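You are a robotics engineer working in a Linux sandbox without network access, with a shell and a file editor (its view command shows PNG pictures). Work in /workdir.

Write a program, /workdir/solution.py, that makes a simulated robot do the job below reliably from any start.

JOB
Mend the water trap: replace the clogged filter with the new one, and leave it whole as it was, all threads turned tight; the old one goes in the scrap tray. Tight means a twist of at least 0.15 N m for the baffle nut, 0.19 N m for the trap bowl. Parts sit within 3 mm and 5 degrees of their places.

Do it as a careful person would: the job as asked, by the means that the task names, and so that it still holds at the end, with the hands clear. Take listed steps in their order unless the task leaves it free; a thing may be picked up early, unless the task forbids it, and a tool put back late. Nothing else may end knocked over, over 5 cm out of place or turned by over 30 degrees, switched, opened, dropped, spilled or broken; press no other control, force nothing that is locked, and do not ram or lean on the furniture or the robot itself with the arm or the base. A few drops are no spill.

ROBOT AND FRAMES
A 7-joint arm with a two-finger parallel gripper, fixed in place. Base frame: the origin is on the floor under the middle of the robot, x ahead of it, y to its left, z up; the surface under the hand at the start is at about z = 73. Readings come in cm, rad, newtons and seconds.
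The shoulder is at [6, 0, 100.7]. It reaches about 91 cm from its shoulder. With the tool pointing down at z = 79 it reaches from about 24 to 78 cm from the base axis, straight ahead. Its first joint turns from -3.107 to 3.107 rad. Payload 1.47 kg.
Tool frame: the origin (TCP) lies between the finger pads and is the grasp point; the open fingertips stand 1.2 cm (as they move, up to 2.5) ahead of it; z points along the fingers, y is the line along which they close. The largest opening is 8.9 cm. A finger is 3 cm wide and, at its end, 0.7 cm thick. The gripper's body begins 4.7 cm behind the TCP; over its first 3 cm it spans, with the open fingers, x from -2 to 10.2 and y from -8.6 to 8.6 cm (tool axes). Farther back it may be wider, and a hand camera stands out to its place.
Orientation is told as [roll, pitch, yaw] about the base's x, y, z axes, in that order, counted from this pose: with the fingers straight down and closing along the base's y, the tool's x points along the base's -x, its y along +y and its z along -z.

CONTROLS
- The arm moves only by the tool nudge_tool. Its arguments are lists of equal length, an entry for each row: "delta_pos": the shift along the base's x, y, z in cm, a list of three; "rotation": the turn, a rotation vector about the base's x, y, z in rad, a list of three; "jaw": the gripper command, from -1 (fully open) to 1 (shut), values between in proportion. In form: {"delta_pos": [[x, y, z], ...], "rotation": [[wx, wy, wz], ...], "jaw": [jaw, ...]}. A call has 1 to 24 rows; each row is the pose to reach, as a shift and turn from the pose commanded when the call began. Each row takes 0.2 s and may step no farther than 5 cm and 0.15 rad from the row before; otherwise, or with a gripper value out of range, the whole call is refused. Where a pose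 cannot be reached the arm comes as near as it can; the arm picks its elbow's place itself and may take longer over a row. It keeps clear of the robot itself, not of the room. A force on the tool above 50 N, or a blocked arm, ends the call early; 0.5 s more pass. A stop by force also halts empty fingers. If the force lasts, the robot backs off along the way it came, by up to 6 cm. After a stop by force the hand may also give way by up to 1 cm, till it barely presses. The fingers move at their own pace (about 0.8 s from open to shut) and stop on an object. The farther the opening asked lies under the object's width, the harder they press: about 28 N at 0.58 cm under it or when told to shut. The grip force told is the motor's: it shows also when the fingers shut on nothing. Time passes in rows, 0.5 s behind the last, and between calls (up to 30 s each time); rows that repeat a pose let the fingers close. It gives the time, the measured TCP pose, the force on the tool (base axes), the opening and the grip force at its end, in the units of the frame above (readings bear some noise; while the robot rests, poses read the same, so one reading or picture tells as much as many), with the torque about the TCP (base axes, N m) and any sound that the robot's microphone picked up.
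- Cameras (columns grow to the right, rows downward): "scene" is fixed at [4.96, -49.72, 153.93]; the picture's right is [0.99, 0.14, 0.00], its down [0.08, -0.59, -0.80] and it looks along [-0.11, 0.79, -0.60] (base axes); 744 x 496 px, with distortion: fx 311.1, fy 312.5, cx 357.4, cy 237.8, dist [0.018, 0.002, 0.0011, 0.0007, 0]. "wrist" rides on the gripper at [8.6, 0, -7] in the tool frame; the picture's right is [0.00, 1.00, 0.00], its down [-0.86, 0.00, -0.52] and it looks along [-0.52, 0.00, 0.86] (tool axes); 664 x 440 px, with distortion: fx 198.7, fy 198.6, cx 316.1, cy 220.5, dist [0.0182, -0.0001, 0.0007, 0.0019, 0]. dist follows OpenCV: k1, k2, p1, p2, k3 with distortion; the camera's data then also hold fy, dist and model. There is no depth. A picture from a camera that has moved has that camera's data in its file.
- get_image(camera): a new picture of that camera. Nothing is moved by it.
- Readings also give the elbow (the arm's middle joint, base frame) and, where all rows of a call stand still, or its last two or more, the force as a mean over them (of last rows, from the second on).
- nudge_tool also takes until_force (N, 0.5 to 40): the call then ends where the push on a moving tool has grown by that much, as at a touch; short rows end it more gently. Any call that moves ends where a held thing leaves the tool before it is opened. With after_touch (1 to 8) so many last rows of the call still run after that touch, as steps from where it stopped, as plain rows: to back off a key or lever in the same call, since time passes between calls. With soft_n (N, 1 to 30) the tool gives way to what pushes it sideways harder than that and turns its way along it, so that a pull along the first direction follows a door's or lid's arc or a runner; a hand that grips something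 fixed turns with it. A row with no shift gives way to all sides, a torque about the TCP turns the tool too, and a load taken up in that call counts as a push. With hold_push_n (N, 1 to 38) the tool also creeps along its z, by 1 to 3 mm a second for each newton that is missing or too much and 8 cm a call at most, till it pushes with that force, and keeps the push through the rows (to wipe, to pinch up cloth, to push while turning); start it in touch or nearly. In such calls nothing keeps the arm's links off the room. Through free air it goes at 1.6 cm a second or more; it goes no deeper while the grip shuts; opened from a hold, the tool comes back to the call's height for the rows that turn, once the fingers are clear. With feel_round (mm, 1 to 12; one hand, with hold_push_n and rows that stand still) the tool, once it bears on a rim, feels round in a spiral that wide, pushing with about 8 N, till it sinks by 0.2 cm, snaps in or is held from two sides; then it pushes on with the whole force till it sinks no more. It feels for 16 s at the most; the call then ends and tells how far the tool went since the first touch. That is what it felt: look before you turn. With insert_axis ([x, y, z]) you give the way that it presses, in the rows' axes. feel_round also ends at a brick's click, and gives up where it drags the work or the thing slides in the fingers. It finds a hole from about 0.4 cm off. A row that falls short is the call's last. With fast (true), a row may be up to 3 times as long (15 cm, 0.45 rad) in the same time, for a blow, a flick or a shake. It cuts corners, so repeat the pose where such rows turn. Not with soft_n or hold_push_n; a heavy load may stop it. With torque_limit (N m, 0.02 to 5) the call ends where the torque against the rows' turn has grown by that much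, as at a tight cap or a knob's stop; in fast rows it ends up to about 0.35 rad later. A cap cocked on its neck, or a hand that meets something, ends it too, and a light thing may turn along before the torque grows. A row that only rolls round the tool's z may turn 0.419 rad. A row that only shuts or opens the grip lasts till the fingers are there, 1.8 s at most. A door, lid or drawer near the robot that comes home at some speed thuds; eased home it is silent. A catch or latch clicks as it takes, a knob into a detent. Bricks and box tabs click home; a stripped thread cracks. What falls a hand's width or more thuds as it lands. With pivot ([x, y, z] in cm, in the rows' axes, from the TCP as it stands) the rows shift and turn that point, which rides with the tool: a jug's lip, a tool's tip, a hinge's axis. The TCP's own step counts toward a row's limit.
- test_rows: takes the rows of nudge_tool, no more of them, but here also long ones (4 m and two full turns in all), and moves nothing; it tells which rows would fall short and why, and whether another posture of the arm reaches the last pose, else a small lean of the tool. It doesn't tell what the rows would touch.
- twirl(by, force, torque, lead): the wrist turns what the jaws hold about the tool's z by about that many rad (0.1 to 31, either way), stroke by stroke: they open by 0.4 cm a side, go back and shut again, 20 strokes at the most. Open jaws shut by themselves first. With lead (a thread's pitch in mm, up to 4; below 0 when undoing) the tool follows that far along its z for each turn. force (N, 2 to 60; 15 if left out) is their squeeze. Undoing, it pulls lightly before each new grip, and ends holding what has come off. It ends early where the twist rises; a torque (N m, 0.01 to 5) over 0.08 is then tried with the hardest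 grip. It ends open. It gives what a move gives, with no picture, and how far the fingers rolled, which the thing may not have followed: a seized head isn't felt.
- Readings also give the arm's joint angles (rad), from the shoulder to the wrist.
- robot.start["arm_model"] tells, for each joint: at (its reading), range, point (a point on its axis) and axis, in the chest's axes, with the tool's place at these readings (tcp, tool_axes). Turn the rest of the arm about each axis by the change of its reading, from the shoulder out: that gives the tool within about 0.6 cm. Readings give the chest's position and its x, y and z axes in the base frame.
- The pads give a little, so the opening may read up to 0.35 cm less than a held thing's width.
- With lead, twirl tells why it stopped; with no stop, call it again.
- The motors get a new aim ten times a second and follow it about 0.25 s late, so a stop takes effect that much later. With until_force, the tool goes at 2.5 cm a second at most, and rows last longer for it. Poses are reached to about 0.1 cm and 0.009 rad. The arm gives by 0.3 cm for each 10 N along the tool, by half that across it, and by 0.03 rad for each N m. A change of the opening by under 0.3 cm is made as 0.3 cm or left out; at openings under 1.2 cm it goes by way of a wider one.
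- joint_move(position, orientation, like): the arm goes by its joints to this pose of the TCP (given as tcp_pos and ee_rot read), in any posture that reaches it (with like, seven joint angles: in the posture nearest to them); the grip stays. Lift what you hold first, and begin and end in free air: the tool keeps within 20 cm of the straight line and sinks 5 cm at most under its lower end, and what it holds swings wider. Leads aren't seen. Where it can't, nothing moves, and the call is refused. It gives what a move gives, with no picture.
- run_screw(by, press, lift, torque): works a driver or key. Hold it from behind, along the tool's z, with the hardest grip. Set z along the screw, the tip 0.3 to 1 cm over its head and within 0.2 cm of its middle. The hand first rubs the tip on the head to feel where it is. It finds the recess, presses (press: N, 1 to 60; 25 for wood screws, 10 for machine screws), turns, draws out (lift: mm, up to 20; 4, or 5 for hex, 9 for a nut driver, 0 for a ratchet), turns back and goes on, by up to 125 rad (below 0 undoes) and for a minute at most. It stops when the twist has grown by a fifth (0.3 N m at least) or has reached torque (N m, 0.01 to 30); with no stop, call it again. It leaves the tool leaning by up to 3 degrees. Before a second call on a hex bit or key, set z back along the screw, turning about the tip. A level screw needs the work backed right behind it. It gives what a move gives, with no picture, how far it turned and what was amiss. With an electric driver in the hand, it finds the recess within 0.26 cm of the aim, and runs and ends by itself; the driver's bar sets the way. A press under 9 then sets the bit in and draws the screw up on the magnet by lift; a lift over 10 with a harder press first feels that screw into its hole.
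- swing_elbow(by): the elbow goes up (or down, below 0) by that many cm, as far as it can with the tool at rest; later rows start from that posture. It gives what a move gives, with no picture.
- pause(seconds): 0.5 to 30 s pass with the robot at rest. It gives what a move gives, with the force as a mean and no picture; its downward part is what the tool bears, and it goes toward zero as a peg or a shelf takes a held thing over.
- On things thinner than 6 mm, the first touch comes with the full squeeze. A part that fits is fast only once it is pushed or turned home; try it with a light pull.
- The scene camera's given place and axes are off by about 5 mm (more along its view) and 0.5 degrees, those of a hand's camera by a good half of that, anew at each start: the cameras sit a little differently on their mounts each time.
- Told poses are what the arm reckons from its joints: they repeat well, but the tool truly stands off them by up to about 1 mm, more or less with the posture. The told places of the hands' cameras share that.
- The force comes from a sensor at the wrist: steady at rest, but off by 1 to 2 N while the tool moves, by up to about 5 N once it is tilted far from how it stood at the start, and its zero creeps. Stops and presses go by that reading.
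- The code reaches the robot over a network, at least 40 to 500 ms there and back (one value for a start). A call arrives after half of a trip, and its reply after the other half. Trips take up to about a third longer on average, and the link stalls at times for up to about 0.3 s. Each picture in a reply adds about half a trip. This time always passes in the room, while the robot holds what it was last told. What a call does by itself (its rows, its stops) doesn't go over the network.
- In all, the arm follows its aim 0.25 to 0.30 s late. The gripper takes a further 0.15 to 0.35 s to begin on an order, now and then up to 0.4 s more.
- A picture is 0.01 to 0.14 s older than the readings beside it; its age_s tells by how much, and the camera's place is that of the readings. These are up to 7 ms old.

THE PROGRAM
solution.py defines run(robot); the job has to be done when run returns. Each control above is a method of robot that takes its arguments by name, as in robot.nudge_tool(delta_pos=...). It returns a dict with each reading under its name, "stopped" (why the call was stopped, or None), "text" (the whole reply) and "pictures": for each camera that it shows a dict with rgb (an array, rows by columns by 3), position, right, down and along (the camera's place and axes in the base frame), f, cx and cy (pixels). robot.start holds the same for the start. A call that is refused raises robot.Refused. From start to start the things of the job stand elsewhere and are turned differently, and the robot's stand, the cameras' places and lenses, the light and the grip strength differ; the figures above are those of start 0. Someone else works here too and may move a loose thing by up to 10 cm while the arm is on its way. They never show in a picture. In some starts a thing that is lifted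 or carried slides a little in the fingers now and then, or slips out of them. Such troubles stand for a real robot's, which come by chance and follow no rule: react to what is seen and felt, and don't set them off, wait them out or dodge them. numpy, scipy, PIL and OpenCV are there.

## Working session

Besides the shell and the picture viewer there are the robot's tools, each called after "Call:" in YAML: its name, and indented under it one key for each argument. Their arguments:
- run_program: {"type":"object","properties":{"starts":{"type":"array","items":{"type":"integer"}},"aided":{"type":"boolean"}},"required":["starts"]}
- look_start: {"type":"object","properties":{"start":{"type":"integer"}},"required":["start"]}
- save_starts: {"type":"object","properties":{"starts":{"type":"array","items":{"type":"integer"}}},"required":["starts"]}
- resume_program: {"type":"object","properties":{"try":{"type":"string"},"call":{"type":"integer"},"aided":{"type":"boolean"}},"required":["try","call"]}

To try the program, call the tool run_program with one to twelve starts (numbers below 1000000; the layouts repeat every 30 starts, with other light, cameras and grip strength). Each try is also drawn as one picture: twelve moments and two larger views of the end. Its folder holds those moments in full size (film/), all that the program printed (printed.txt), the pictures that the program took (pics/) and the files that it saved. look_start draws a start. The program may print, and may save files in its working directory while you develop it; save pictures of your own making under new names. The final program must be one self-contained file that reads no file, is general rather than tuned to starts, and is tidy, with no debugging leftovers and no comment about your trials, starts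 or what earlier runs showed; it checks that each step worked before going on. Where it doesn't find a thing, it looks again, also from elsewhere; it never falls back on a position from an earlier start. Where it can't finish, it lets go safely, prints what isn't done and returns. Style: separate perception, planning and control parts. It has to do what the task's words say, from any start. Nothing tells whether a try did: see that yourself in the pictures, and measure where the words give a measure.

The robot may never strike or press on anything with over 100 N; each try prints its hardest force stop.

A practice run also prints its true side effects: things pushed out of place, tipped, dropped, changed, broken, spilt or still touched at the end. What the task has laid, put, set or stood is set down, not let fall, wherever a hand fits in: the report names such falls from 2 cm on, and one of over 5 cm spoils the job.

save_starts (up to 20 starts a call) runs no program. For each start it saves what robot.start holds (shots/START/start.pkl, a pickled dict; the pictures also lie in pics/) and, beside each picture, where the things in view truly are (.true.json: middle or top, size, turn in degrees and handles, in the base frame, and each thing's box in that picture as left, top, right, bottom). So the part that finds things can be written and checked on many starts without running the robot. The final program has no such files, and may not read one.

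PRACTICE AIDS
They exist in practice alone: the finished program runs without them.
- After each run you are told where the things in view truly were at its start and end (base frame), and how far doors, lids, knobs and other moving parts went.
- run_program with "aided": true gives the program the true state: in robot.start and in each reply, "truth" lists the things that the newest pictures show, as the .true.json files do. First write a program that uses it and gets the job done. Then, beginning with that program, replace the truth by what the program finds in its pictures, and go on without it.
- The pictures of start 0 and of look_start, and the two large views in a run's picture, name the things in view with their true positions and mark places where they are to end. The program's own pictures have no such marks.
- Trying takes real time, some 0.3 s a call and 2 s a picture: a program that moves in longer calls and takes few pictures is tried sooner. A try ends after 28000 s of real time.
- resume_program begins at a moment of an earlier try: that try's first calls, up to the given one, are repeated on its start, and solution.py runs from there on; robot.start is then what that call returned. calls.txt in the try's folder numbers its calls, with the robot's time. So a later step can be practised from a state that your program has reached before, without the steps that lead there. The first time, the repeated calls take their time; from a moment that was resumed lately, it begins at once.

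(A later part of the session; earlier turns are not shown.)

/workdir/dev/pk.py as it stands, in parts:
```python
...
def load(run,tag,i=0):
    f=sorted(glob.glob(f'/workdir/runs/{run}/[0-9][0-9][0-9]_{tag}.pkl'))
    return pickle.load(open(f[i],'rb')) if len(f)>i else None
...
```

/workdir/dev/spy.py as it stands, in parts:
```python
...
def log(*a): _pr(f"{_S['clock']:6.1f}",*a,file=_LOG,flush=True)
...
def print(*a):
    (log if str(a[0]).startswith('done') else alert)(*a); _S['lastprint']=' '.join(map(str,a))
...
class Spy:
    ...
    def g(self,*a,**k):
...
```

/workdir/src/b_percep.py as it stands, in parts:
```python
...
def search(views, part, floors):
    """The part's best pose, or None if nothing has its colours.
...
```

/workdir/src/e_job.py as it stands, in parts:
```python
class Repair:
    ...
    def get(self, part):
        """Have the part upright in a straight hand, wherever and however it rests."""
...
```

```bash
cd /workdir; grep -n -i "trouble\|cycle\|EXP" runs/025_start48/log.txt | head -60; wc -l runs/025_start48/log.txt; tail -60 runs/025_start48/log.txt | cut -c1-220
```

```text
282: 432.9 ## trouble the guard does not snap in
501 runs/025_start48/log.txt
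 681.4 >> unsnap call 367
 684.8      368 nudge 13 {'until_force': 30} [69.03, 29.97, 83.87] [0.005, -1.135] F [-0.5, 0.0, -1.1] M 0.01 o 5.54 q7 -1.515  ['heard: pop']
 686.4      369 nudge 2  [69.04, 29.98, 83.91] [0.005, -1.135] F [-0.38, 0.0, -0.4] M 0.0 o 7.2 q7 -1.515  
 687.4      370 nudge 1  [69.03, 29.97, 83.91] [0.005, -1.126] F [-0.4, 0.2, -0.1] M 0.0 o 7.2 q7 -1.524  
 688.6      371 nudge 2  [69.07, 29.92, 83.52] [-0.002, -1.125] F [-0.5, 0.2, 0.1] M 0.0 o 7.2 q7 -1.52  
 691.0      372 nudge 2  [69.04, 29.93, 83.58] [-0.002, -1.125] F [-0.37, 0.1, -0.19] M 0.0 o 5.54 q7 -1.518  
 691.0 >> lift_off call 372
 695.2      373 nudge 17 {'until_force': 4} [69.01, 29.93, 92.02] [-0.002, -1.125] F [-0.6, 0.0, -1.0] M -0.01 o 5.54 q7 -1.531  
 695.2   in hand bowl guard [-0.07  0.02 -2.42] 0
 696.8      374 nudge 4  [68.24, 29.59, 95.38] [0.002, -1.126] F [-0.4, 0.0, -1.0] M 0.0 o 5.54 q7 -1.534  
 696.8    = lift_off False
 696.8 > lower_onto_trap.bowlguard call 374
 699.0      375 nudge 7 {'until_force': 5} [68.99, 29.86, 92.02] [-0.002, -1.134] F [-0.5, -0.1, -1.0] M 0.0 o 5.54 q7 -1.52  
 700.2      376 nudge 2  [69.11, 29.97, 92.0] [0.002, -1.135] F [-0.7, 0.0, -0.8] M 0.0 o 5.54 q7 -1.525  
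 701.4      377 nudge 2  [68.98, 29.97, 91.99] [-0.002, -1.126] F [-0.5, 0.0, -0.9] M 0.0 o 5.54 q7 -1.527  
 707.0      378 nudge 24 {'until_force': 4} [68.98, 29.92, 84.89] [-0.001, -1.135] F [-0.6, -0.3, -0.8] M 0.0 o 5.54 q7 -1.508  
 709.2      379 nudge 8 {'until_force': 4} [69.08, 29.96, 83.62] [0.0, -1.134] F [-0.2, -0.2, 0.3] M 0.0 o 5.54 q7 -1.51 in row 7: the force on the tool changed by as much a 
 710.8      380 nudge 2  [69.07, 29.96, 83.61] [0.0, -1.134] F [-0.35, -0.01, -0.07] M 0.0 o 7.16 q7 -1.51  
 712.5      381 nudge 4  [69.04, 30.03, 91.44] [0.0, -1.134] F [-0.8, 0.0, -0.4] M 0.0 o 7.16 q7 -1.518  
 712.5 OPEN 7
 712.5 > snap_home call 381
 714.0      382 nudge 2  [69.14, 29.96, 91.39] [0.0, -1.134] F [-0.43, -0.01, -0.54] M 0.0 o 5.15 q7 -1.52  
 715.5      383 nudge 3  [68.94, 29.92, 88.42] [0.0, -1.125] F [-0.5, 0.0, -0.4] M 0.0 o 5.15 q7 -1.52  
 716.7      384 nudge 2  [69.06, 29.95, 88.24] [0.0, -1.125] F [-0.8, -0.2, -0.4] M 0.0 o 5.15 q7 -1.52  
 717.9      385 nudge 2  [69.05, 29.94, 88.36] [0.0, -1.125] F [-0.8, 0.0, -0.5] M 0.0 o 5.15 q7 -1.52  
 720.9      386 nudge 15 {'until_force': 2} [68.98, 29.97, 86.98] [0.0, -1.134] F [-0.4, 0.2, -0.1] M -0.01 o 5.18 q7 -1.51 in row 11: the force on the tool changed by as much  
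 722.2      387 nudge 3  [69.0, 29.98, 86.96] [0.0, -1.134] F [-1.08, -0.11, 3.05] M 0.0 o 5.18 q7 -1.51  
 723.7      388 nudge 3  [69.06, 29.99, 86.94] [0.0, -1.134] F [-1.96, -0.56, 6.48] M 0.0 o 5.26 q7 -1.51  
 725.1      389 nudge 3  [69.06, 29.96, 86.92] [0.0, -1.134] F [-2.31, -0.36, 9.75] M 0.0 o 5.29 q7 -1.51  
 727.4      390 nudge 3  [69.09, 29.99, 86.87] [-0.001, -1.136] F [-4.07, -1.48, 12.41] M 0.0 o 5.33 q7 -1.508  
 730.2      391 nudge 3  [69.08, 29.97, 87.0] [0.002, -1.127] F [-4.5, -1.67, 15.56] M -0.03 o 4.9 q7 -1.517  
 732.7      392 nudge 3  [68.99, 29.95, 86.83] [-0.002, -1.129] F [-5.37, -2.16, 17.06] M 0.01 o 5.33 q7 -1.515 in row 3: the held thing left the tool; the commande 
 734.8      393 nudge 3  [69.04, 29.97, 87.03] [-0.002, -1.127] F [-2.07, -0.93, 8.17] M -0.03 o 4.75 q7 -1.517 in row 3: the held thing left the tool; the commande 
 736.1      394 nudge 3  [69.05, 29.91, 86.86] [-0.004, -1.128] F [-1.2, -0.2, 2.1] M 0.0 o 5.47 q7 -1.517 in row 2: the held thing left the tool; the commande 
 737.5      395 nudge 3  [69.08, 29.96, 86.95] [-0.003, -1.127] F [-1.12, -0.36, 4.61] M 0.0 o 5.26 q7 -1.517  
 738.9      396 nudge 3  [69.11, 29.97, 86.92] [-0.003, -1.127] F [-1.76, -0.71, 8.1] M 0.0 o 5.29 q7 -1.517  
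 741.1      397 nudge 3  [69.0, 29.89, 86.63] [-0.007, -1.129] F [-3.76, -1.46, 11.42] M 0.0 o 5.72 q7 -1.513  
 742.4      398 nudge 3  [69.08, 29.97, 86.97] [-0.004, -1.129] F [-0.6, 0.0, 1.5] M 0.0 o 5.18 q7 -1.511 in row 1: the held thing left the tool; the commande 
 743.8      399 nudge 3  [69.17, 30.01, 86.95] [-0.004, -1.129] F [-1.29, -0.5, 4.61] M 0.0 o 5.26 q7 -1.511  
 745.3      400 nudge 3  [69.19, 30.01, 86.93] [-0.004, -1.129] F [-1.69, -0.78, 6.84] M -0.01 o 5.26 q7 -1.511  
 746.7      401 nudge 3  [69.06, 30.03, 90.79] [-0.004, -1.129] F [-0.5, 0.0, -0.6] M 0.0 o 5.18 q7 -1.518  
 748.5      402 nudge 2  [69.08, 30.01, 90.8] [-0.003, -1.129] F [-0.62, 0.05, -0.58] M 0.0 o 7.2 q7 -1.518  
 750.1      403 nudge 2  [69.08, 30.01, 90.8] [-0.003, -1.129] F [-0.64, 0.03, -0.59] M 0.0 o 5.29 q7 -1.518  
 751.5      404 nudge 2  [69.09, 29.9, 88.27] [-0.003, -1.129] F [-0.8, 0.0, -0.1] M 0.0 o 5.29 q7 -1.513  
 752.7      405 nudge 2  [69.08, 29.94, 88.3] [0.003, -1.129] F [-0.6, -0.1, -0.3] M -0.01 o 5.29 q7 -1.517  
 755.7      406 nudge 14 {'until_force': 2} [69.0, 29.97, 86.92] [0.003, -1.129] F [-0.4, 0.0, -0.2] M 0.0 o 5.29 q7 -1.513 in row 11: the force on the tool changed by as much  
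 757.1      407 nudge 3  [69.02, 29.99, 86.9] [0.003, -1.129] F [-0.98, -0.29, 3.06] M 0.0 o 5.33 q7 -1.513  
 758.5      408 nudge 3  [69.03, 29.96, 86.87] [0.004, -1.129] F [-0.96, 0.01, 6.32] M 0.0 o 5.36 q7 -1.513  
 761.2      409 nudge 3  [69.04, 29.97, 86.88] [-0.002, -1.126] F [-2.31, -0.51, 8.59] M -0.04 o 5.08 q7 -1.515  
 762.5      410 nudge 3  [68.98, 29.95, 86.88] [0.0, -1.128] F [-0.1, -0.2, 2.8] M -0.01 o 5.29 q7 -1.513 in row 2: the held thing left the tool; the commande 
 763.9      411 nudge 3  [69.02, 29.98, 86.86] [0.0, -1.125] F [-1.1, -0.43, 5.52] M -0.01 o 5.33 q7 -1.513  
 765.4      412 nudge 3  [69.06, 30.0, 86.84] [0.0, -1.125] F [-2.5, -0.93, 9.17] M 0.0 o 5.4 q7 -1.513  
 767.3      413 nudge 3  [68.96, 29.95, 86.69] [-0.004, -1.128] F [-3.87, -1.6, 11.64] M -0.01 o 5.69 q7 -1.511  
 768.7      414 nudge 3  [69.11, 30.05, 86.96] [-0.002, -1.128] F [-4.53, -1.4, 17.26] M -0.02 o 5.04 q7 -1.51  
 770.1      415 nudge 3  [69.13, 30.06, 86.94] [-0.002, -1.128] F [-5.93, -2.13, 20.58] M -0.02 o 5.08 q7 -1.511  
 771.5      416 nudge 3  [69.12, 30.08, 86.89] [-0.003, -1.128] F [-6.13, -3.09, 23.73] M -0.01 o 5.11 q7 -1.51  
 772.9      417 nudge 3  [69.1, 30.07, 86.85] [-0.002, -1.128] F [-6.82, -2.81, 26.21] M 0.0 o 5.15 q7 -1.51  
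 774.9      418 nudge 3  [68.94, 29.96, 86.43] [0.0, -1.133] F [-9.99, -4.34, 25.48] M -0.09 o 5.9 q7 -1.508 in row 3: the held thing left the tool; the commande ['heard: snap']
 776.2      419 nudge 3  [68.88, 29.88, 87.69] [-0.002, -1.131] F [0.1, 0.1, 1.2] M -0.01 o 4.97 q7 -1.51 in row 3: the held thing left the tool; the commande 
 776.2 ENDSNAP
```

```bash
cd /workdir; cat > dev/t10.py <<'E'
import pickle,glob,sys,re
for d in sorted(glob.glob('runs/025_*')):
    ys=[]
    for f in sorted(glob.glob(d+'/*.pkl')):
        p=pickle.load(open(f,'rb'))
        t={x['name']:x for x in p.get('truth') or []}
        b=t.get('trap bowl'); g=t.get('bowl guard')
        ys.append((b and b.get('yaw'), g and g.get('yaw')))
    print(d,ys[4:])
E
python3 dev/t10.py; grep -n "trouble" runs/025_*/log.txt
```

```text
runs/025_start114 [(-90.0, -90.0), (-90.0, -90.0), (-89.0, -89.0), (-89.0, -90.0), (-89.0, -89.0), (-88.0, -87.0), (-88.0, -89.0), (-88.0, -88.0), (-87.0, -87.0)]
runs/025_start115 [(-90.0, -90.0), (-90.0, -90.0), (-90.0, -91.0), (-90.0, -87.0), (-90.0, -88.0), (-90.0, -86.0), (-90.0, -88.0), (-90.0, -85.0), (-90.0, -90.0)]
runs/025_start117 [(-90.0, -90.0), (-90.0, -90.0), (-90.0, -90.0), (-90.0, -90.0), (-90.0, -90.0), (-90.0, -87.0), (-89.0, -93.0), (-89.0, -88.0), (-89.0, -93.0)]
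runs/025_start36 [(-90.0, -90.0), (-90.0, -90.0), (-90.0, -90.0), (-90.0, -104.0), (-90.0, -87.0), (-90.0, -91.0), (-90.0, -91.0), (-90.0, -92.0), (-90.0, -91.0)]
runs/025_start48 [(-90.0, -90.0), (-90.0, -90.0), (-90.0, -89.0), (-90.0, -89.0), (-90.0, -89.0), (-90.0, -88.0), (-90.0, -80.0), (-90.0, -89.0), (-89.0, -89.0)]
runs/025_start66 [(-90.0, -90.0), (-90.0, -90.0), (-90.0, -91.0), (-90.0, -92.0), (-90.0, -93.0), (-90.0, -93.0), (-90.0, -92.0), (-90.0, -97.0), (-90.0, -95.0)]
runs/025_start69 [(-90.0, -90.0), (-90.0, -90.0), (-90.0, -90.0), (-90.0, -91.0), (-90.0, -88.0), (-90.0, -90.0), (-90.0, -89.0), (-81.0, -81.0), (-81.0, -87.0)]
runs/025_start73 [(-90.0, -90.0), (-90.0, -90.0), (-90.0, -90.0), (-90.0, -90.0), (-90.0, -90.0), (-90.0, -90.0), (-90.0, -90.0), (-90.0, -90.0), (-90.0, -91.0), (-90.0, -90.0), (-90.0, -91.0), (-90.0, -93.0), (-90.0, -98.0), (-90.0, -93.0)]
runs/025_start115/log.txt:47: 107.6 ## trouble the bowl guard does not go onto the trap
runs/025_start117/log.txt:149: 234.0 ## trouble the bowl guard slipped out of the fingers
runs/025_start36/log.txt:82: 149.7 ## trouble the bowl guard does not go onto the trap
runs/025_start48/log.txt:282: 432.9 ## trouble the guard does not snap in
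```

```bash
cd /workdir; awk '/take_off.bowlguard/{c++} c==7' runs/025_start69/log.txt | cut -c1-230; echo; sed -n 25,50p runs/025_start115/log.txt | cut -c1-260; echo;  sed -n 62,84p runs/025_start36/log.txt | cut -c1-260
```

```text
 390.6 > take_off.bowlguard call 222
 390.6 >> sight_on_trap.bowlguard call 222
 391.6      223 nudge 2  [63.97, 30.0, 91.44] [-0.002, -1.094] F [-0.7, -0.4, 0.1] M -0.02 o 5.24 q7 -1.534  
 391.6    = sight_on_trap Pose(centre=array([64.01, 30.  , 81.01]), axis=array([0., 0., 1.]), score=0.8202625218781369, spin=np.float64(-0.3708795485548897))
 393.2      225 nudge 2  [63.98, 29.98, 91.4] [-0.003, -1.094] F [-0.56, -0.18, 0.01] M -0.01 o 7.24 q7 -1.534  
 394.2      226 nudge 2  [64.1, 30.0, 90.42] [0.005, -1.094] F [-0.4, -0.2, 0.1] M -0.01 o 7.24 q7 -1.539  
 395.2      227 nudge 2  [64.0, 30.01, 90.46] [-0.004, -1.094] F [-0.4, 0.1, 0.0] M 0.0 o 7.24 q7 -1.534  
 396.2      228 nudge 2  [63.99, 30.0, 90.33] [-0.004, -1.094] F [-0.3, -0.1, 0.1] M 0.01 o 7.24 q7 -1.534  
 399.6      229 nudge 14 {'until_force': 6} [64.01, 30.01, 83.32] [0.005, -1.096] F [-0.4, 0.0, 0.2] M 0.0 o 7.24 q7 -1.531  
 400.6      230 nudge 2  [64.01, 30.02, 83.45] [0.005, -1.096] F [-0.6, -0.3, 0.1] M -0.01 o 7.24 q7 -1.531  
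 402.5      231 nudge 2  [64.01, 30.01, 83.46] [0.005, -1.089] F [-0.53, -0.27, 0.06] M 0.0 o 5.48 q7 -1.536  
 402.5 >> unsnap call 231
 405.7      232 nudge 13 {'until_force': 30} [64.0, 30.03, 84.01] [0.0, -1.089] F [-0.5, 0.2, -0.5] M 0.0 o 5.48 q7 -1.531  ['heard: pop']
 407.1      233 nudge 2  [63.98, 30.02, 83.98] [0.0, -1.091] F [-0.53, -0.14, -0.1] M 0.0 o 7.2 q7 -1.531  
 407.9      234 nudge 1  [63.98, 30.02, 83.98] [0.0, -1.089] F [-0.5, -0.1, 0.2] M 0.0 o 7.2 q7 -1.531  
 408.9      235 nudge 2  [64.01, 30.02, 83.64] [0.0, -1.098] F [-0.4, -0.2, 0.1] M 0.01 o 7.2 q7 -1.522  
 411.0      236 nudge 2  [64.01, 29.96, 83.64] [0.003, -1.1] F [-0.3, -0.18, 0.01] M 0.0 o 5.44 q7 -1.525  
 411.0 >> lift_off call 236
 416.5      237 nudge 24 {'until_force': 4} [64.02, 29.98, 95.35] [0.003, -1.098] F [-0.4, -0.2, -0.6] M -0.01 o 5.44 q7 -1.531  
 416.5   in hand bowl guard [-0.02 -0.   -2.45] 0
 416.5 > lower_onto_trap.bowlguard call 237
 417.8      238 nudge 3  [64.04, 30.0, 95.4] [-0.001, -1.246] F [-0.3, -0.5, -1.1] M -0.01 o 5.44 q7 -1.388  
 423.2      239 nudge 24 {'until_force': 4} [63.99, 29.96, 88.24] [0.0, -1.249] F [-0.4, -0.2, -0.5] M 0.0 o 5.4 q7 -1.377  
 423.2 ## slide bowl guard [-0.02  0.02 -0.69] tilt 0 tcp [63.99, 29.96, 88.24]
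 426.9      240 nudge 19 {'until_force': 4} [64.01, 29.99, 84.26] [0.002, -1.249] F [-0.7, 0.1, 0.2] M -0.01 o 5.4 q7 -1.389 in row 15: the force on the tool changed by as much  
 428.7      241 nudge 2  [64.0, 30.02, 84.25] [0.002, -1.249] F [-0.48, -0.2, 0.09] M -0.01 o 7.16 q7 -1.388  
 430.1      242 nudge 4  [64.01, 30.05, 91.44] [0.0, -1.241] F [-0.4, -0.3, 0.1] M -0.01 o 7.16 q7 -1.398  
 430.1 OPEN 6
 430.1 > snap_home call 242
 431.5      243 nudge 2  [64.01, 30.05, 91.43] [0.0, -1.241] F [-0.53, -0.25, -0.02] M -0.01 o 5.16 q7 -1.398  
 432.7      244 nudge 3  [63.98, 29.94, 88.26] [0.0, -1.1] F [-0.5, -0.2, -0.2] M 0.0 o 5.16 q7 -1.527  
 433.7      245 nudge 2  [64.02, 30.01, 88.39] [0.0, -1.093] F [-0.6, -0.2, 0.2] M 0.0 o 5.16 q7 -1.534  
 434.7      246 nudge 2  [64.0, 30.03, 88.31] [-0.003, -1.093] F [-0.5, -0.4, 0.1] M -0.01 o 5.16 q7 -1.531  
 437.4      247 nudge 14 {'until_force': 2} [64.06, 30.03, 87.06] [0.0, -1.093] F [-0.7, -0.3, 0.4] M 0.0 o 5.16 q7 -1.532 in row 11: the force on the tool changed by as much  
 438.6      248 nudge 3  [64.1, 30.05, 87.03] [0.0, -1.093] F [-1.09, -0.62, 3.7] M 0.0 o 5.2 q7 -1.531  
 439.8      249 nudge 3  [64.15, 30.07, 86.98] [0.0, -1.093] F [-2.61, -1.56, 7.4] M -0.01 o 5.24 q7 -1.531  
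 440.9      250 nudge 3  [64.14, 30.06, 86.96] [-0.002, -1.093] F [-2.67, -1.89, 9.9] M 0.0 o 5.24 q7 -1.531  
 442.1      251 nudge 3  [64.17, 30.08, 86.93] [-0.002, -1.093] F [-3.93, -2.61, 13.76] M -0.01 o 5.32 q7 -1.531  
 443.3      252 nudge 3  [64.21, 30.08, 86.91] [-0.002, -1.092] F [-5.34, -3.4, 18.0] M -0.01 o 5.36 q7 -1.531  
 444.6      253 nudge 3  [64.12, 29.99, 86.8] [-0.001, -1.092] F [-6.99, -4.27, 20.89] M 0.0 o 5.44 q7 -1.531  
 446.2      254 nudge 3  [64.15, 30.04, 86.75] [-0.003, -1.092] F [-7.62, -4.31, 24.85] M -0.02 o 5.48 q7 -1.529  ['heard: snap']
 448.2      255 nudge 3  [64.08, 30.06, 89.56] [0.002, -1.095] F [-0.3, -0.3, 0.0] M 0.0 o 5.16 q7 -1.531  
 448.2 ENDSNAP

  42.7 >> unsnap call 21
  46.1      22 nudge 13 {'until_force': 30} [63.91, 20.07, 83.92] [0.003, -1.236] F [0.0, 0.1, -0.5] M 0.0 o 5.49 q7 -1.6  ['heard: pop']
  47.8      23 nudge 2  [63.9, 20.07, 83.93] [0.003, -1.236] F [0.01, 0.11, 0.04] M -0.01 o 7.19 q7 -1.6  
  48.8      24 nudge 1  [63.9, 20.07, 83.93] [0.003, -1.236] F [0.1, 0.1, 0.3] M 0.0 o 7.19 q7 -1.6  
  50.1      25 nudge 2  [63.92, 20.11, 83.6] [-0.003, -1.236] F [0.0, 0.1, 0.5] M 0.0 o 7.19 q7 -1.593  
  52.5      26 nudge 2  [63.91, 20.11, 83.6] [-0.003, -1.236] F [0.01, 0.05, 0.65] M 0.0 o 5.42 q7 -1.593  
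  52.5 >> lift_off call 26
  58.1      27 nudge 24 {'until_force': 4} [63.88, 20.06, 95.44] [-0.003, -1.236] F [0.1, 0.1, -0.5] M -0.01 o 5.39 q7 -1.585  
  58.1   in hand bowl guard [ 0.05 -0.01 -5.54] 0
  58.1 > lower_onto_trap.bowlguard call 27
  59.4      28 nudge 2  [63.89, 20.19, 95.36] [-0.003, -1.234] F [0.0, 0.1, -0.5] M 0.0 o 5.39 q7 -1.583  
  60.6      29 nudge 2  [63.95, 20.06, 95.35] [0.003, -1.236] F [0.0, 0.1, -0.4] M 0.0 o 5.39 q7 -1.588  
  61.9      30 nudge 2  [63.82, 20.07, 95.35] [-0.003, -1.244] F [0.0, 0.0, -0.4] M 0.0 o 5.39 q7 -1.576  
  67.5      31 nudge 24 {'until_force': 4} [63.95, 20.14, 88.32] [-0.003, -1.236] F [0.1, -0.1, -0.3] M 0.0 o 5.39 q7 -1.595  
  69.8      32 nudge 20 {'until_force': 4} [63.93, 20.11, 86.71] [-0.003, -1.236] F [-0.2, 0.0, 0.3] M 0.0 o 5.39 q7 -1.595 in row 8: the force on the tool changed by as much a 
  87.4      33 nudge 4 {'hold_push_n': 8, 'feel_round': 4, 'insert_axis': [0, 0, -1]} [64.06, 20.13, 86.65] [0.011, -1.302] F [-0.59, -0.81, 7.63] M 0.0 o 5.39 q7 -1.536  ['the tool went since the first touch: [0.12, 0.01, -0.04]']
  87.4 ## ['lower_onto_trap.bowlguard'] None ['the tool went since the first touch: [0.12, 0.01, -0.04]']
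  88.7      34 nudge 14 {'until_force': 4} [64.08, 20.12, 86.65] [0.005, -1.302] F [-1.0, 0.0, 1.7] M 0.0 o 5.39 q7 -1.529 in row 3: the force on the tool changed by as much a 
 106.2      35 nudge 4 {'hold_push_n': 8, 'feel_round': 4, 'insert_axis': [0, 0, -1]} [63.77, 20.19, 86.57] [0.005, -1.333] F [-0.13, 0.51, 7.45] M -0.01 o 5.39 q7 -1.485  ['the tool went since the first touch: [-0.36, 0.11, -0.06]']
 106.2 ## ['lower_onto_trap.bowlguard'] None ['the tool went since the first touch: [-0.36, 0.11, -0.06]']
 107.6      36 nudge 14 {'until_force': 4} [63.81, 20.14, 86.56] [0.008, -1.333] F [-0.2, -0.4, 1.2] M -0.01 o 5.39 q7 -1.489 in row 3: the force on the tool changed by as much a 
 107.6 ## slide bowl guard [ 0.06 -0.11  0.18] tilt 1 tcp [63.81, 20.14, 86.56]
 107.6 ## trouble the bowl guard does not go onto the trap
 107.6 ENDSNAP
 109.2      37 nudge 2  [63.81, 20.15, 86.56] [0.008, -1.333] F [-0.05, -0.12, 0.49] M -0.01 o 7.16 q7 -1.489  
 110.7      38 nudge 3  [63.86, 20.17, 91.36] [0.009, -1.334] F [-0.1, -0.3, 0.0] M 0.0 o 7.16 q7 -1.489  

  91.1      50 nudge 2  [68.99, 5.12, 83.44] [-0.002, -1.498] F [0.07, 0.02, 1.06] M 0.0 o 5.57 q7 -1.649  
  91.1 >> unsnap call 50
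  94.3      51 nudge 13 {'until_force': 30} [68.95, 5.12, 83.82] [-0.002, -1.496] F [0.1, -0.1, -0.8] M 0.01 o 5.57 q7 -1.648  ['heard: pop']
  95.7      52 nudge 2  [68.94, 5.12, 83.84] [-0.002, -1.498] F [0.08, -0.19, -0.31] M 0.01 o 7.19 q7 -1.648  
  96.5      53 nudge 1  [68.94, 5.13, 83.83] [-0.002, -1.489] F [0.1, -0.2, -0.1] M 0.0 o 7.19 q7 -1.655  
  97.5      54 nudge 2  [68.96, 5.12, 83.59] [-0.002, -1.487] F [0.2, -0.1, -0.1] M 0.0 o 7.19 q7 -1.655  
  99.7      55 nudge 2  [68.96, 5.12, 83.61] [-0.002, -1.487] F [0.18, -0.12, -0.1] M 0.01 o 5.57 q7 -1.655  
  99.7 >> lift_off call 55
 105.1      56 nudge 24 {'until_force': 4} [68.92, 5.07, 95.44] [-0.002, -1.487] F [0.2, 0.0, -1.1] M 0.01 o 5.57 q7 -1.642  
 105.1   in hand bowl guard [-0.04 -0.01 -5.04] 0
 105.1 > lower_onto_trap.bowlguard call 56
 110.5      57 nudge 24 {'until_force': 4} [68.98, 5.12, 88.24] [0.0, -1.496] F [0.1, 0.1, -1.0] M 0.01 o 5.57 q7 -1.641  
 113.0      58 nudge 19 {'until_force': 4} [69.0, 5.1, 86.13] [-0.002, -1.496] F [-0.1, -0.3, -0.1] M 0.01 o 5.57 q7 -1.642 in row 9: the force on the tool changed by as much a 
 130.2      59 nudge 4 {'hold_push_n': 8, 'feel_round': 4, 'insert_axis': [0, 0, -1]} [68.81, 4.99, 86.0] [0.014, -1.515] F [0.57, 0.05, 6.79] M 0.02 o 5.52 q7 -1.628  ['the tool went since the first touch: [-0.23, -0.1, -0.12]']
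 130.2 ## ['lower_onto_trap.bowlguard'] None ['the tool went since the first touch: [-0.23, -0.1, -0.12]']
 131.3      60 nudge 12 {'until_force': 4} [68.83, 4.99, 86.01] [0.014, -1.515] F [0.5, -0.1, 0.5] M 0.01 o 5.52 q7 -1.628 in row 3: the force on the tool changed by as much a 
 131.3 ## slide bowl guard [ 0.   -0.06  0.23] tilt 1 tcp [68.83, 4.99, 86.01]
 148.5      61 nudge 4 {'hold_push_n': 8, 'feel_round': 4, 'insert_axis': [0, 0, -1]} [68.94, 5.17, 85.92] [0.005, -1.551] F [-0.04, -0.04, 6.92] M 0.03 o 5.39 q7 -1.574  ['the tool went since the first touch: [0.05, 0.2, -0.09]']
 148.5 ## ['lower_onto_trap.bowlguard'] None ['the tool went since the first touch: [0.05, 0.2, -0.09]']
 149.7      62 nudge 12 {'until_force': 4} [68.91, 5.16, 85.92] [0.005, -1.551] F [-0.2, -0.9, 0.9] M 0.0 o 5.39 q7 -1.574 in row 3: the force on the tool changed by as much a 
 149.7 ## trouble the bowl guard does not go onto the trap
 149.7 ENDSNAP
 151.3      63 nudge 2  [68.91, 5.16, 85.93] [0.005, -1.551] F [0.0, -0.38, -0.04] M 0.0 o 7.15 q7 -1.574  
```

```bash
cd /workdir; grep -H "## slide" runs/0{1,2}*/log.txt | sed 's/runs\///; s/\/log.txt//' | cut -c1-150 | awk '{print}' | tail -70; echo; grep -H "in hand" runs/02[2-5]*/log.txt | grep guard | awk '{print $1,$(NF-1),$NF}' | sed 's/\]//' | awk '$2<-2.8 || $2>-2.0' | head -20
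```

```text
018_start37: 474.3 ## slide baffle nut [ 0.07 -0.03 -0.28] tilt 0 tcp [68.88, 20.05, 86.18]
020_start60: 446.9 ## slide new filter [ -8.2  -14.77 -12.34] tilt 90 tcp [68.95, 24.93, 88.85]
020_start63: 419.0 ## slide new filter [-27.39   8.82 -13.44] tilt 90 tcp [62.01, -2.64, 86.97]
020_start63: 420.7 ## slide new filter [0.08 0.25 0.06] tilt 90 tcp [62.02, -2.62, 86.95]
020_start63: 916.0 ## slide bowl guard [  4.85 -41.49 -17.07] tilt 89 tcp [64.1, 20.08, 95.28]
020_start63: 918.3 ## slide bowl guard [-0.01  0.2  -0.16] tilt 90 tcp [64.1, 20.1, 95.38]
020_start66: 425.1 ## slide new filter [ 7.46 38.33 -9.87] tilt 90 tcp [43.47, 9.47, 86.97]
020_start66: 963.6 ## slide bowl guard [ 12.29 -18.72 -16.37] tilt 180 tcp [69.11, 4.91, 95.36]
020_start67: 474.4 ## slide new filter [  3.64  22.43 -21.04] tilt 90 tcp [50.92, -3.54, 96.67]
020_start72: 447.1 ## slide new filter [  2.31  37.62 -12.57] tilt 90 tcp [36.53, 15.72, 88.86]
020_start72: 966.8 ## slide bowl guard [ 30.36 -24.63 -17.19] tilt 90 tcp [69.04, 20.08, 95.32]
020_start72: 968.7 ## slide bowl guard [-0.24 -0.11 -0.01] tilt 90 tcp [69.05, 20.1, 95.28]
020_start72:1016.5 ## slide bowl guard [ 0.03 -0.23  0.06] tilt 1 tcp [60.41, 7.26, 88.53]
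020_start72:1041.8 ## slide bowl guard [-0.07 -0.03 -0.25] tilt 0 tcp [69.13, 20.09, 95.38]
020_start73:  88.9 ## slide bowl guard [-0.02  0.02 -0.28] tilt 0 tcp [69.22, 4.91, 84.68]
020_start73: 102.9 ## slide bowl guard [-0.04 -0.02 -0.36] tilt 1 tcp [69.23, 4.98, 88.54]
020_start73: 450.0 ## slide new filter [ 24.5   22.6  -15.36] tilt 0 tcp [46.38, 19.81, 86.93]
020_start73: 923.6 ## slide bowl guard [-15.     2.84 -17.28] tilt 90 tcp [69.08, 5.02, 95.42]
020_start79: 476.0 ## slide new filter [27.42 20.04 -4.62] tilt 0 tcp [49.65, 21.68, 86.82]
020_start79: 477.8 ## slide new filter [-0.04 -0.   -0.23] tilt 0 tcp [49.64, 21.69, 86.81]
020_start79: 983.6 ## slide bowl guard [ 12.35 -12.9  -16.27] tilt 180 tcp [69.07, 5.06, 95.34]
020_start82: 394.7 ## slide new filter [ -0.22  -8.53 -11.98] tilt 0 tcp [64.07, 15.12, 88.8]
020_start85: 383.7 ## slide new filter [  7.08   5.06 -12.35] tilt 90 tcp [63.93, 19.99, 88.82]
020_start85: 837.7 ## slide bowl guard [ 37.2  -17.82 -15.98] tilt 169 tcp [64.08, 20.06, 95.4]
020_start89: 413.1 ## slide new filter [-40.4   23.35  -4.71] tilt 90 tcp [46.61, -19.8, 88.86]
021_start61: 367.7 ## slide baffle nut [-11.41 -18.8   -9.99] tilt 0 tcp [53.49, 39.45, 85.85]
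021_start61: 710.3 ## slide trap bowl [-35.29 -30.66 -15.16] tilt 90 tcp [68.99, 24.97, 91.46]
021_start61: 712.5 ## slide trap bowl [ 17.98  13.41 -73.01] tilt 90 tcp [68.98, 24.97, 91.46]
021_start61: 713.5 ## slide trap bowl [ 3.7   8.11 -0.03] tilt 90 tcp [68.98, 24.97, 91.46]
021_start62: 177.6 ## slide trap bowl [ -5.18  -5.7  -13.9 ] tilt 90 tcp [41.53, 10.5, 90.15]
021_start62: 372.3 ## slide baffle nut [ -9.84  21.64 -10.14] tilt 180 tcp [44.99, 3.46, 85.85]
021_start64: 338.4 ## slide baffle nut [ -6.05   8.9  -10.44] tilt 0 tcp [46.48, 6.96, 86.32]
021_start64: 377.7 ## slide clogged filter [  6.57 -10.32 -11.61] tilt 90 tcp [49.01, 22.38, 88.04]
021_start65: 190.9 ## slide trap bowl [-10.4   20.28  -6.06] tilt 0 tcp [51.49, 10.53, 90.23]
021_start65: 465.9 ## slide clogged filter [  1.02   6.42 -11.54] tilt 90 tcp [55.49, 25.43, 87.97]
021_start68: 350.7 ## slide clogged filter [  5.87   0.56 -11.19] tilt 0 tcp [50.45, 21.84, 88.06]
021_start70: 192.4 ## slide trap bowl [ -2.76  -4.27 -13.84] tilt 91 tcp [50.05, 43.01, 90.19]
021_start70: 492.3 ## slide baffle nut [-16.77 -13.06 -11.39] tilt 103 tcp [63.99, 29.93, 87.71]
021_start71:  62.1 ## slide bowl guard [-5.86 -3.18 -9.81] tilt 96 tcp [57.51, 7.04, 88.89]
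021_start71: 386.2 ## slide clogged filter [  4.73  -2.41 -11.58] tilt 90 tcp [50.53, 20.23, 87.95]
021_start74: 167.9 ## slide trap bowl [ -1.26  -9.88 -14.39] tilt 90 tcp [61.54, 17.48, 90.62]
021_start74: 375.6 ## slide clogged filter [  2.04   7.57 -11.75] tilt 90 tcp [57.89, 3.84, 88.02]
021_start97: 535.5 ## slide baffle nut [ -7.02  17.9  -11.38] tilt 103 tcp [68.98, 19.91, 87.71]
021_start97: 867.9 ## slide trap bowl [-44.35 -24.62 -53.54] tilt 163 tcp [68.86, 20.09, 91.47]
021_start97: 870.1 ## slide trap bowl [ 12.4    6.27 -34.76] tilt 90 tcp [68.86, 20.05, 91.51]
021_start97: 871.2 ## slide trap bowl [ 0.98 -0.12 -0.  ] tilt 90 tcp [68.86, 20.05, 91.51]
022_start106: 176.6 ## slide trap bowl [-0.1  -0.09 -0.58] tilt 1 tcp [46.05, 4.89, 90.18]
022_start113: 429.1 ## slide new filter [0.24 0.01 0.05] tilt 1 tcp [68.9, 19.99, 82.95]
022_start117: 926.2 ## slide bowl guard [-0.06 -0.02 -0.61] tilt 0 tcp [64.14, 15.01, 95.37]
022_start118: 473.3 ## slide new filter [0.19 0.11 0.01] tilt 1 tcp [68.91, 25.03, 83.12]
022_start119: 177.3 ## slide trap bowl [ 0.05 -0.05 -0.68] tilt 0 tcp [61.52, -17.46, 90.58]
022_start119: 358.5 ## slide baffle nut [  4.16   2.56 -10.72] tilt 0 tcp [54.89, 3.97, 86.54]
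022_start119: 393.9 ## slide clogged filter [ -0.76  12.02 -11.74] tilt 90 tcp [56.53, -6.74, 88.05]
023_start103: 432.4 ## slide bowl guard [ 0.01 -0.03 -0.23] tilt 0 tcp [69.21, 4.95, 87.28]
023_start107: 230.7 ## slide bowl guard [ 0.   -0.01 -0.24] tilt 0 tcp [64.19, 30.16, 85.48]
023_start107: 459.4 ## slide bowl guard [ 0.03 -0.01 -0.22] tilt 0 tcp [64.2, 30.16, 86.62]
023_start115: 251.3 ## slide bowl guard [-0.   -0.02 -0.97] tilt 1 tcp [64.16, 20.25, 95.27]
023_start69: 355.4 ## slide bowl guard [ 0.08 -0.11 -0.3 ] tilt 0 tcp [64.21, 30.24, 86.79]
023_start73: 359.7 ## slide bowl guard [-0.07  0.04 -0.22] tilt 1 tcp [69.69, 4.88, 91.87]
024_start107: 201.5 ## slide bowl guard [-0.   -0.01 -0.23] tilt 0 tcp [64.2, 30.13, 85.49]
024_start107: 267.2 ## slide bowl guard [-0.02 -0.01 -0.23] tilt 0 tcp [64.16, 30.23, 85.29]
024_start115: 280.7 ## slide bowl guard [-0.05 -0.05 -0.23] tilt 0 tcp [64.1, 20.21, 85.18]
024_start115: 780.7 ## slide bowl guard [-0.02 -0.04 -0.55] tilt 0 tcp [64.01, 20.08, 95.41]
024_start66: 258.1 ## slide bowl guard [-0.07 -0.03 -0.23] tilt 1 tcp [69.05, 4.95, 95.33]
024_start69: 746.2 ## slide bowl guard [-0.02 -0.03 -0.22] tilt 0 tcp [64.03, 30.03, 83.75]
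024_start73: 152.3 ## slide bowl guard [ 0.04  0.01 -0.24] tilt 0 tcp [69.08, 4.98, 83.81]
025_start115: 107.6 ## slide bowl guard [ 0.06 -0.11  0.18] tilt 1 tcp [63.81, 20.14, 86.56]
025_start36: 131.3 ## slide bowl guard [ 0.   -0.06  0.23] tilt 1 tcp [68.83, 4.99, 86.01]
025_start36: 176.6 ## slide bowl guard [-0.04  0.04 -0.53] tilt 1 tcp [68.97, 5.12, 95.31]
025_start69: 423.2 ## slide bowl guard [-0.02  0.02 -0.69] tilt 0 tcp [63.99, 29.96, 88.24]

runs/022_start106/log.txt: -2.87 0
runs/022_start114/log.txt:  0
runs/022_start115/log.txt:  0
runs/022_start115/log.txt:  0
runs/022_start116/log.txt:  1
runs/022_start120/log.txt:  0
runs/023_start103/log.txt:  0
runs/023_start107/log.txt:  0
runs/023_start115/log.txt:  0
runs/023_start69/log.txt:  0
runs/023_start69/log.txt:  0
runs/024_start107/log.txt:  1
runs/024_start114/log.txt:  0
runs/024_start115/log.txt:  0
runs/024_start117/log.txt:  0
runs/024_start66/log.txt:  0
runs/024_start66/log.txt:  1
runs/024_start69/log.txt:  0
runs/024_start69/log.txt:  1
runs/024_start69/log.txt:  0
```

```bash
cd /workdir; cat > dev/t11.py <<'E'
import glob,re,collections
import numpy as np
D=collections.defaultdict(list)
for f in sorted(glob.glob('runs/0[12]*/log.txt')):
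    if int(f[5:8])<16: continue
    for l in open(f):
        m=re.search(r'in hand (.*?) \[(.*?)\] (\d+)',l)
        if m:
            v=[float(x) for x in m.group(2).split()]
            if int(m.group(3))<5 and abs(v[0])<0.5 and abs(v[1])<0.5: D[m.group(1)].append((v[2],f[5:-8],l.split()[0]))
for k,v in D.items():
    z=np.array([a[0] for a in v]); med=np.median(z)
    print(k,len(z),med,[a for a in v if abs(a[0]-med)>0.45])
E
python3 dev/t11.py; sed -n 135,150p runs/025_start117/log.txt | cut -c1-200
```

```text
bowl guard 280 -2.45 [(-5.54, '025_start115', '58.1'), (-8.88, '025_start117', '234.0'), (-5.04, '025_start36', '105.1')]
trap bowl 69 -0.82 [(-1.4, '022_start106', '173.6')]
baffle nut 71 -2.1 []
clogged filter 40 -2.2 []
new filter 49 -2.21 []
 211.3    = sight_on_trap Pose(centre=array([64.14, 15.04, 81.05]), axis=array([0., 0., 1.]), score=0.8474041312765531, spin=np.float64(-0.5130773908357716))
 213.7      106 nudge 2  [64.2, 15.01, 91.4] [-0.003, -1.318] F [-0.19, 0.04, -0.12] M 0.0 o 7.16 q7 -1.588  
 215.0      107 nudge 2  [64.13, 15.08, 90.36] [-0.003, -1.318] F [-0.1, 0.1, 0.2] M 0.01 o 7.16 q7 -1.587  
 218.8      108 nudge 14 {'until_force': 6} [64.13, 15.05, 83.46] [0.009, -1.318] F [0.0, -0.3, 0.2] M 0.01 o 7.16 q7 -1.599  
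 220.9      109 nudge 2  [64.04, 15.02, 83.45] [0.005, -1.318] F [-2.89, -0.36, 1.16] M -0.01 o 5.4 q7 -1.595  
 220.9 >> unsnap call 109
 224.4      110 nudge 13 {'until_force': 30} [64.15, 15.03, 83.92] [0.007, -1.318] F [0.1, 0.0, -0.3] M 0.01 o 5.4 q7 -1.595  ['heard: pop']
 226.0      111 nudge 2  [64.14, 15.03, 83.93] [0.007, -1.318] F [0.07, -0.02, 0.03] M 0.01 o 7.16 q7 -1.595  
 227.1      112 nudge 1  [64.14, 15.03, 83.92] [0.007, -1.318] F [0.1, 0.0, 0.2] M 0.01 o 7.16 q7 -1.595  
 228.3      113 nudge 2  [64.17, 15.01, 83.55] [-0.002, -1.318] F [-0.2, 0.1, 0.2] M 0.01 o 7.16 q7 -1.588  
 230.7      114 nudge 2  [64.15, 15.02, 83.58] [-0.002, -1.318] F [-0.33, 0.07, 0.24] M 0.01 o 5.44 q7 -1.588  
 230.7 >> lift_off call 114
 234.0      115 nudge 24 {'until_force': 4} [64.14, 14.99, 89.98] [0.0, -1.318] F [0.0, -0.1, 0.2] M 0.0 o 4.32 q7 -1.583 in row 13: the held thing left the tool; the command 
 234.0   in hand bowl guard [-0.04 -0.17 -8.88] 0
 234.0 ## trouble the bowl guard slipped out of the fingers
 234.0 ENDSNAP
```

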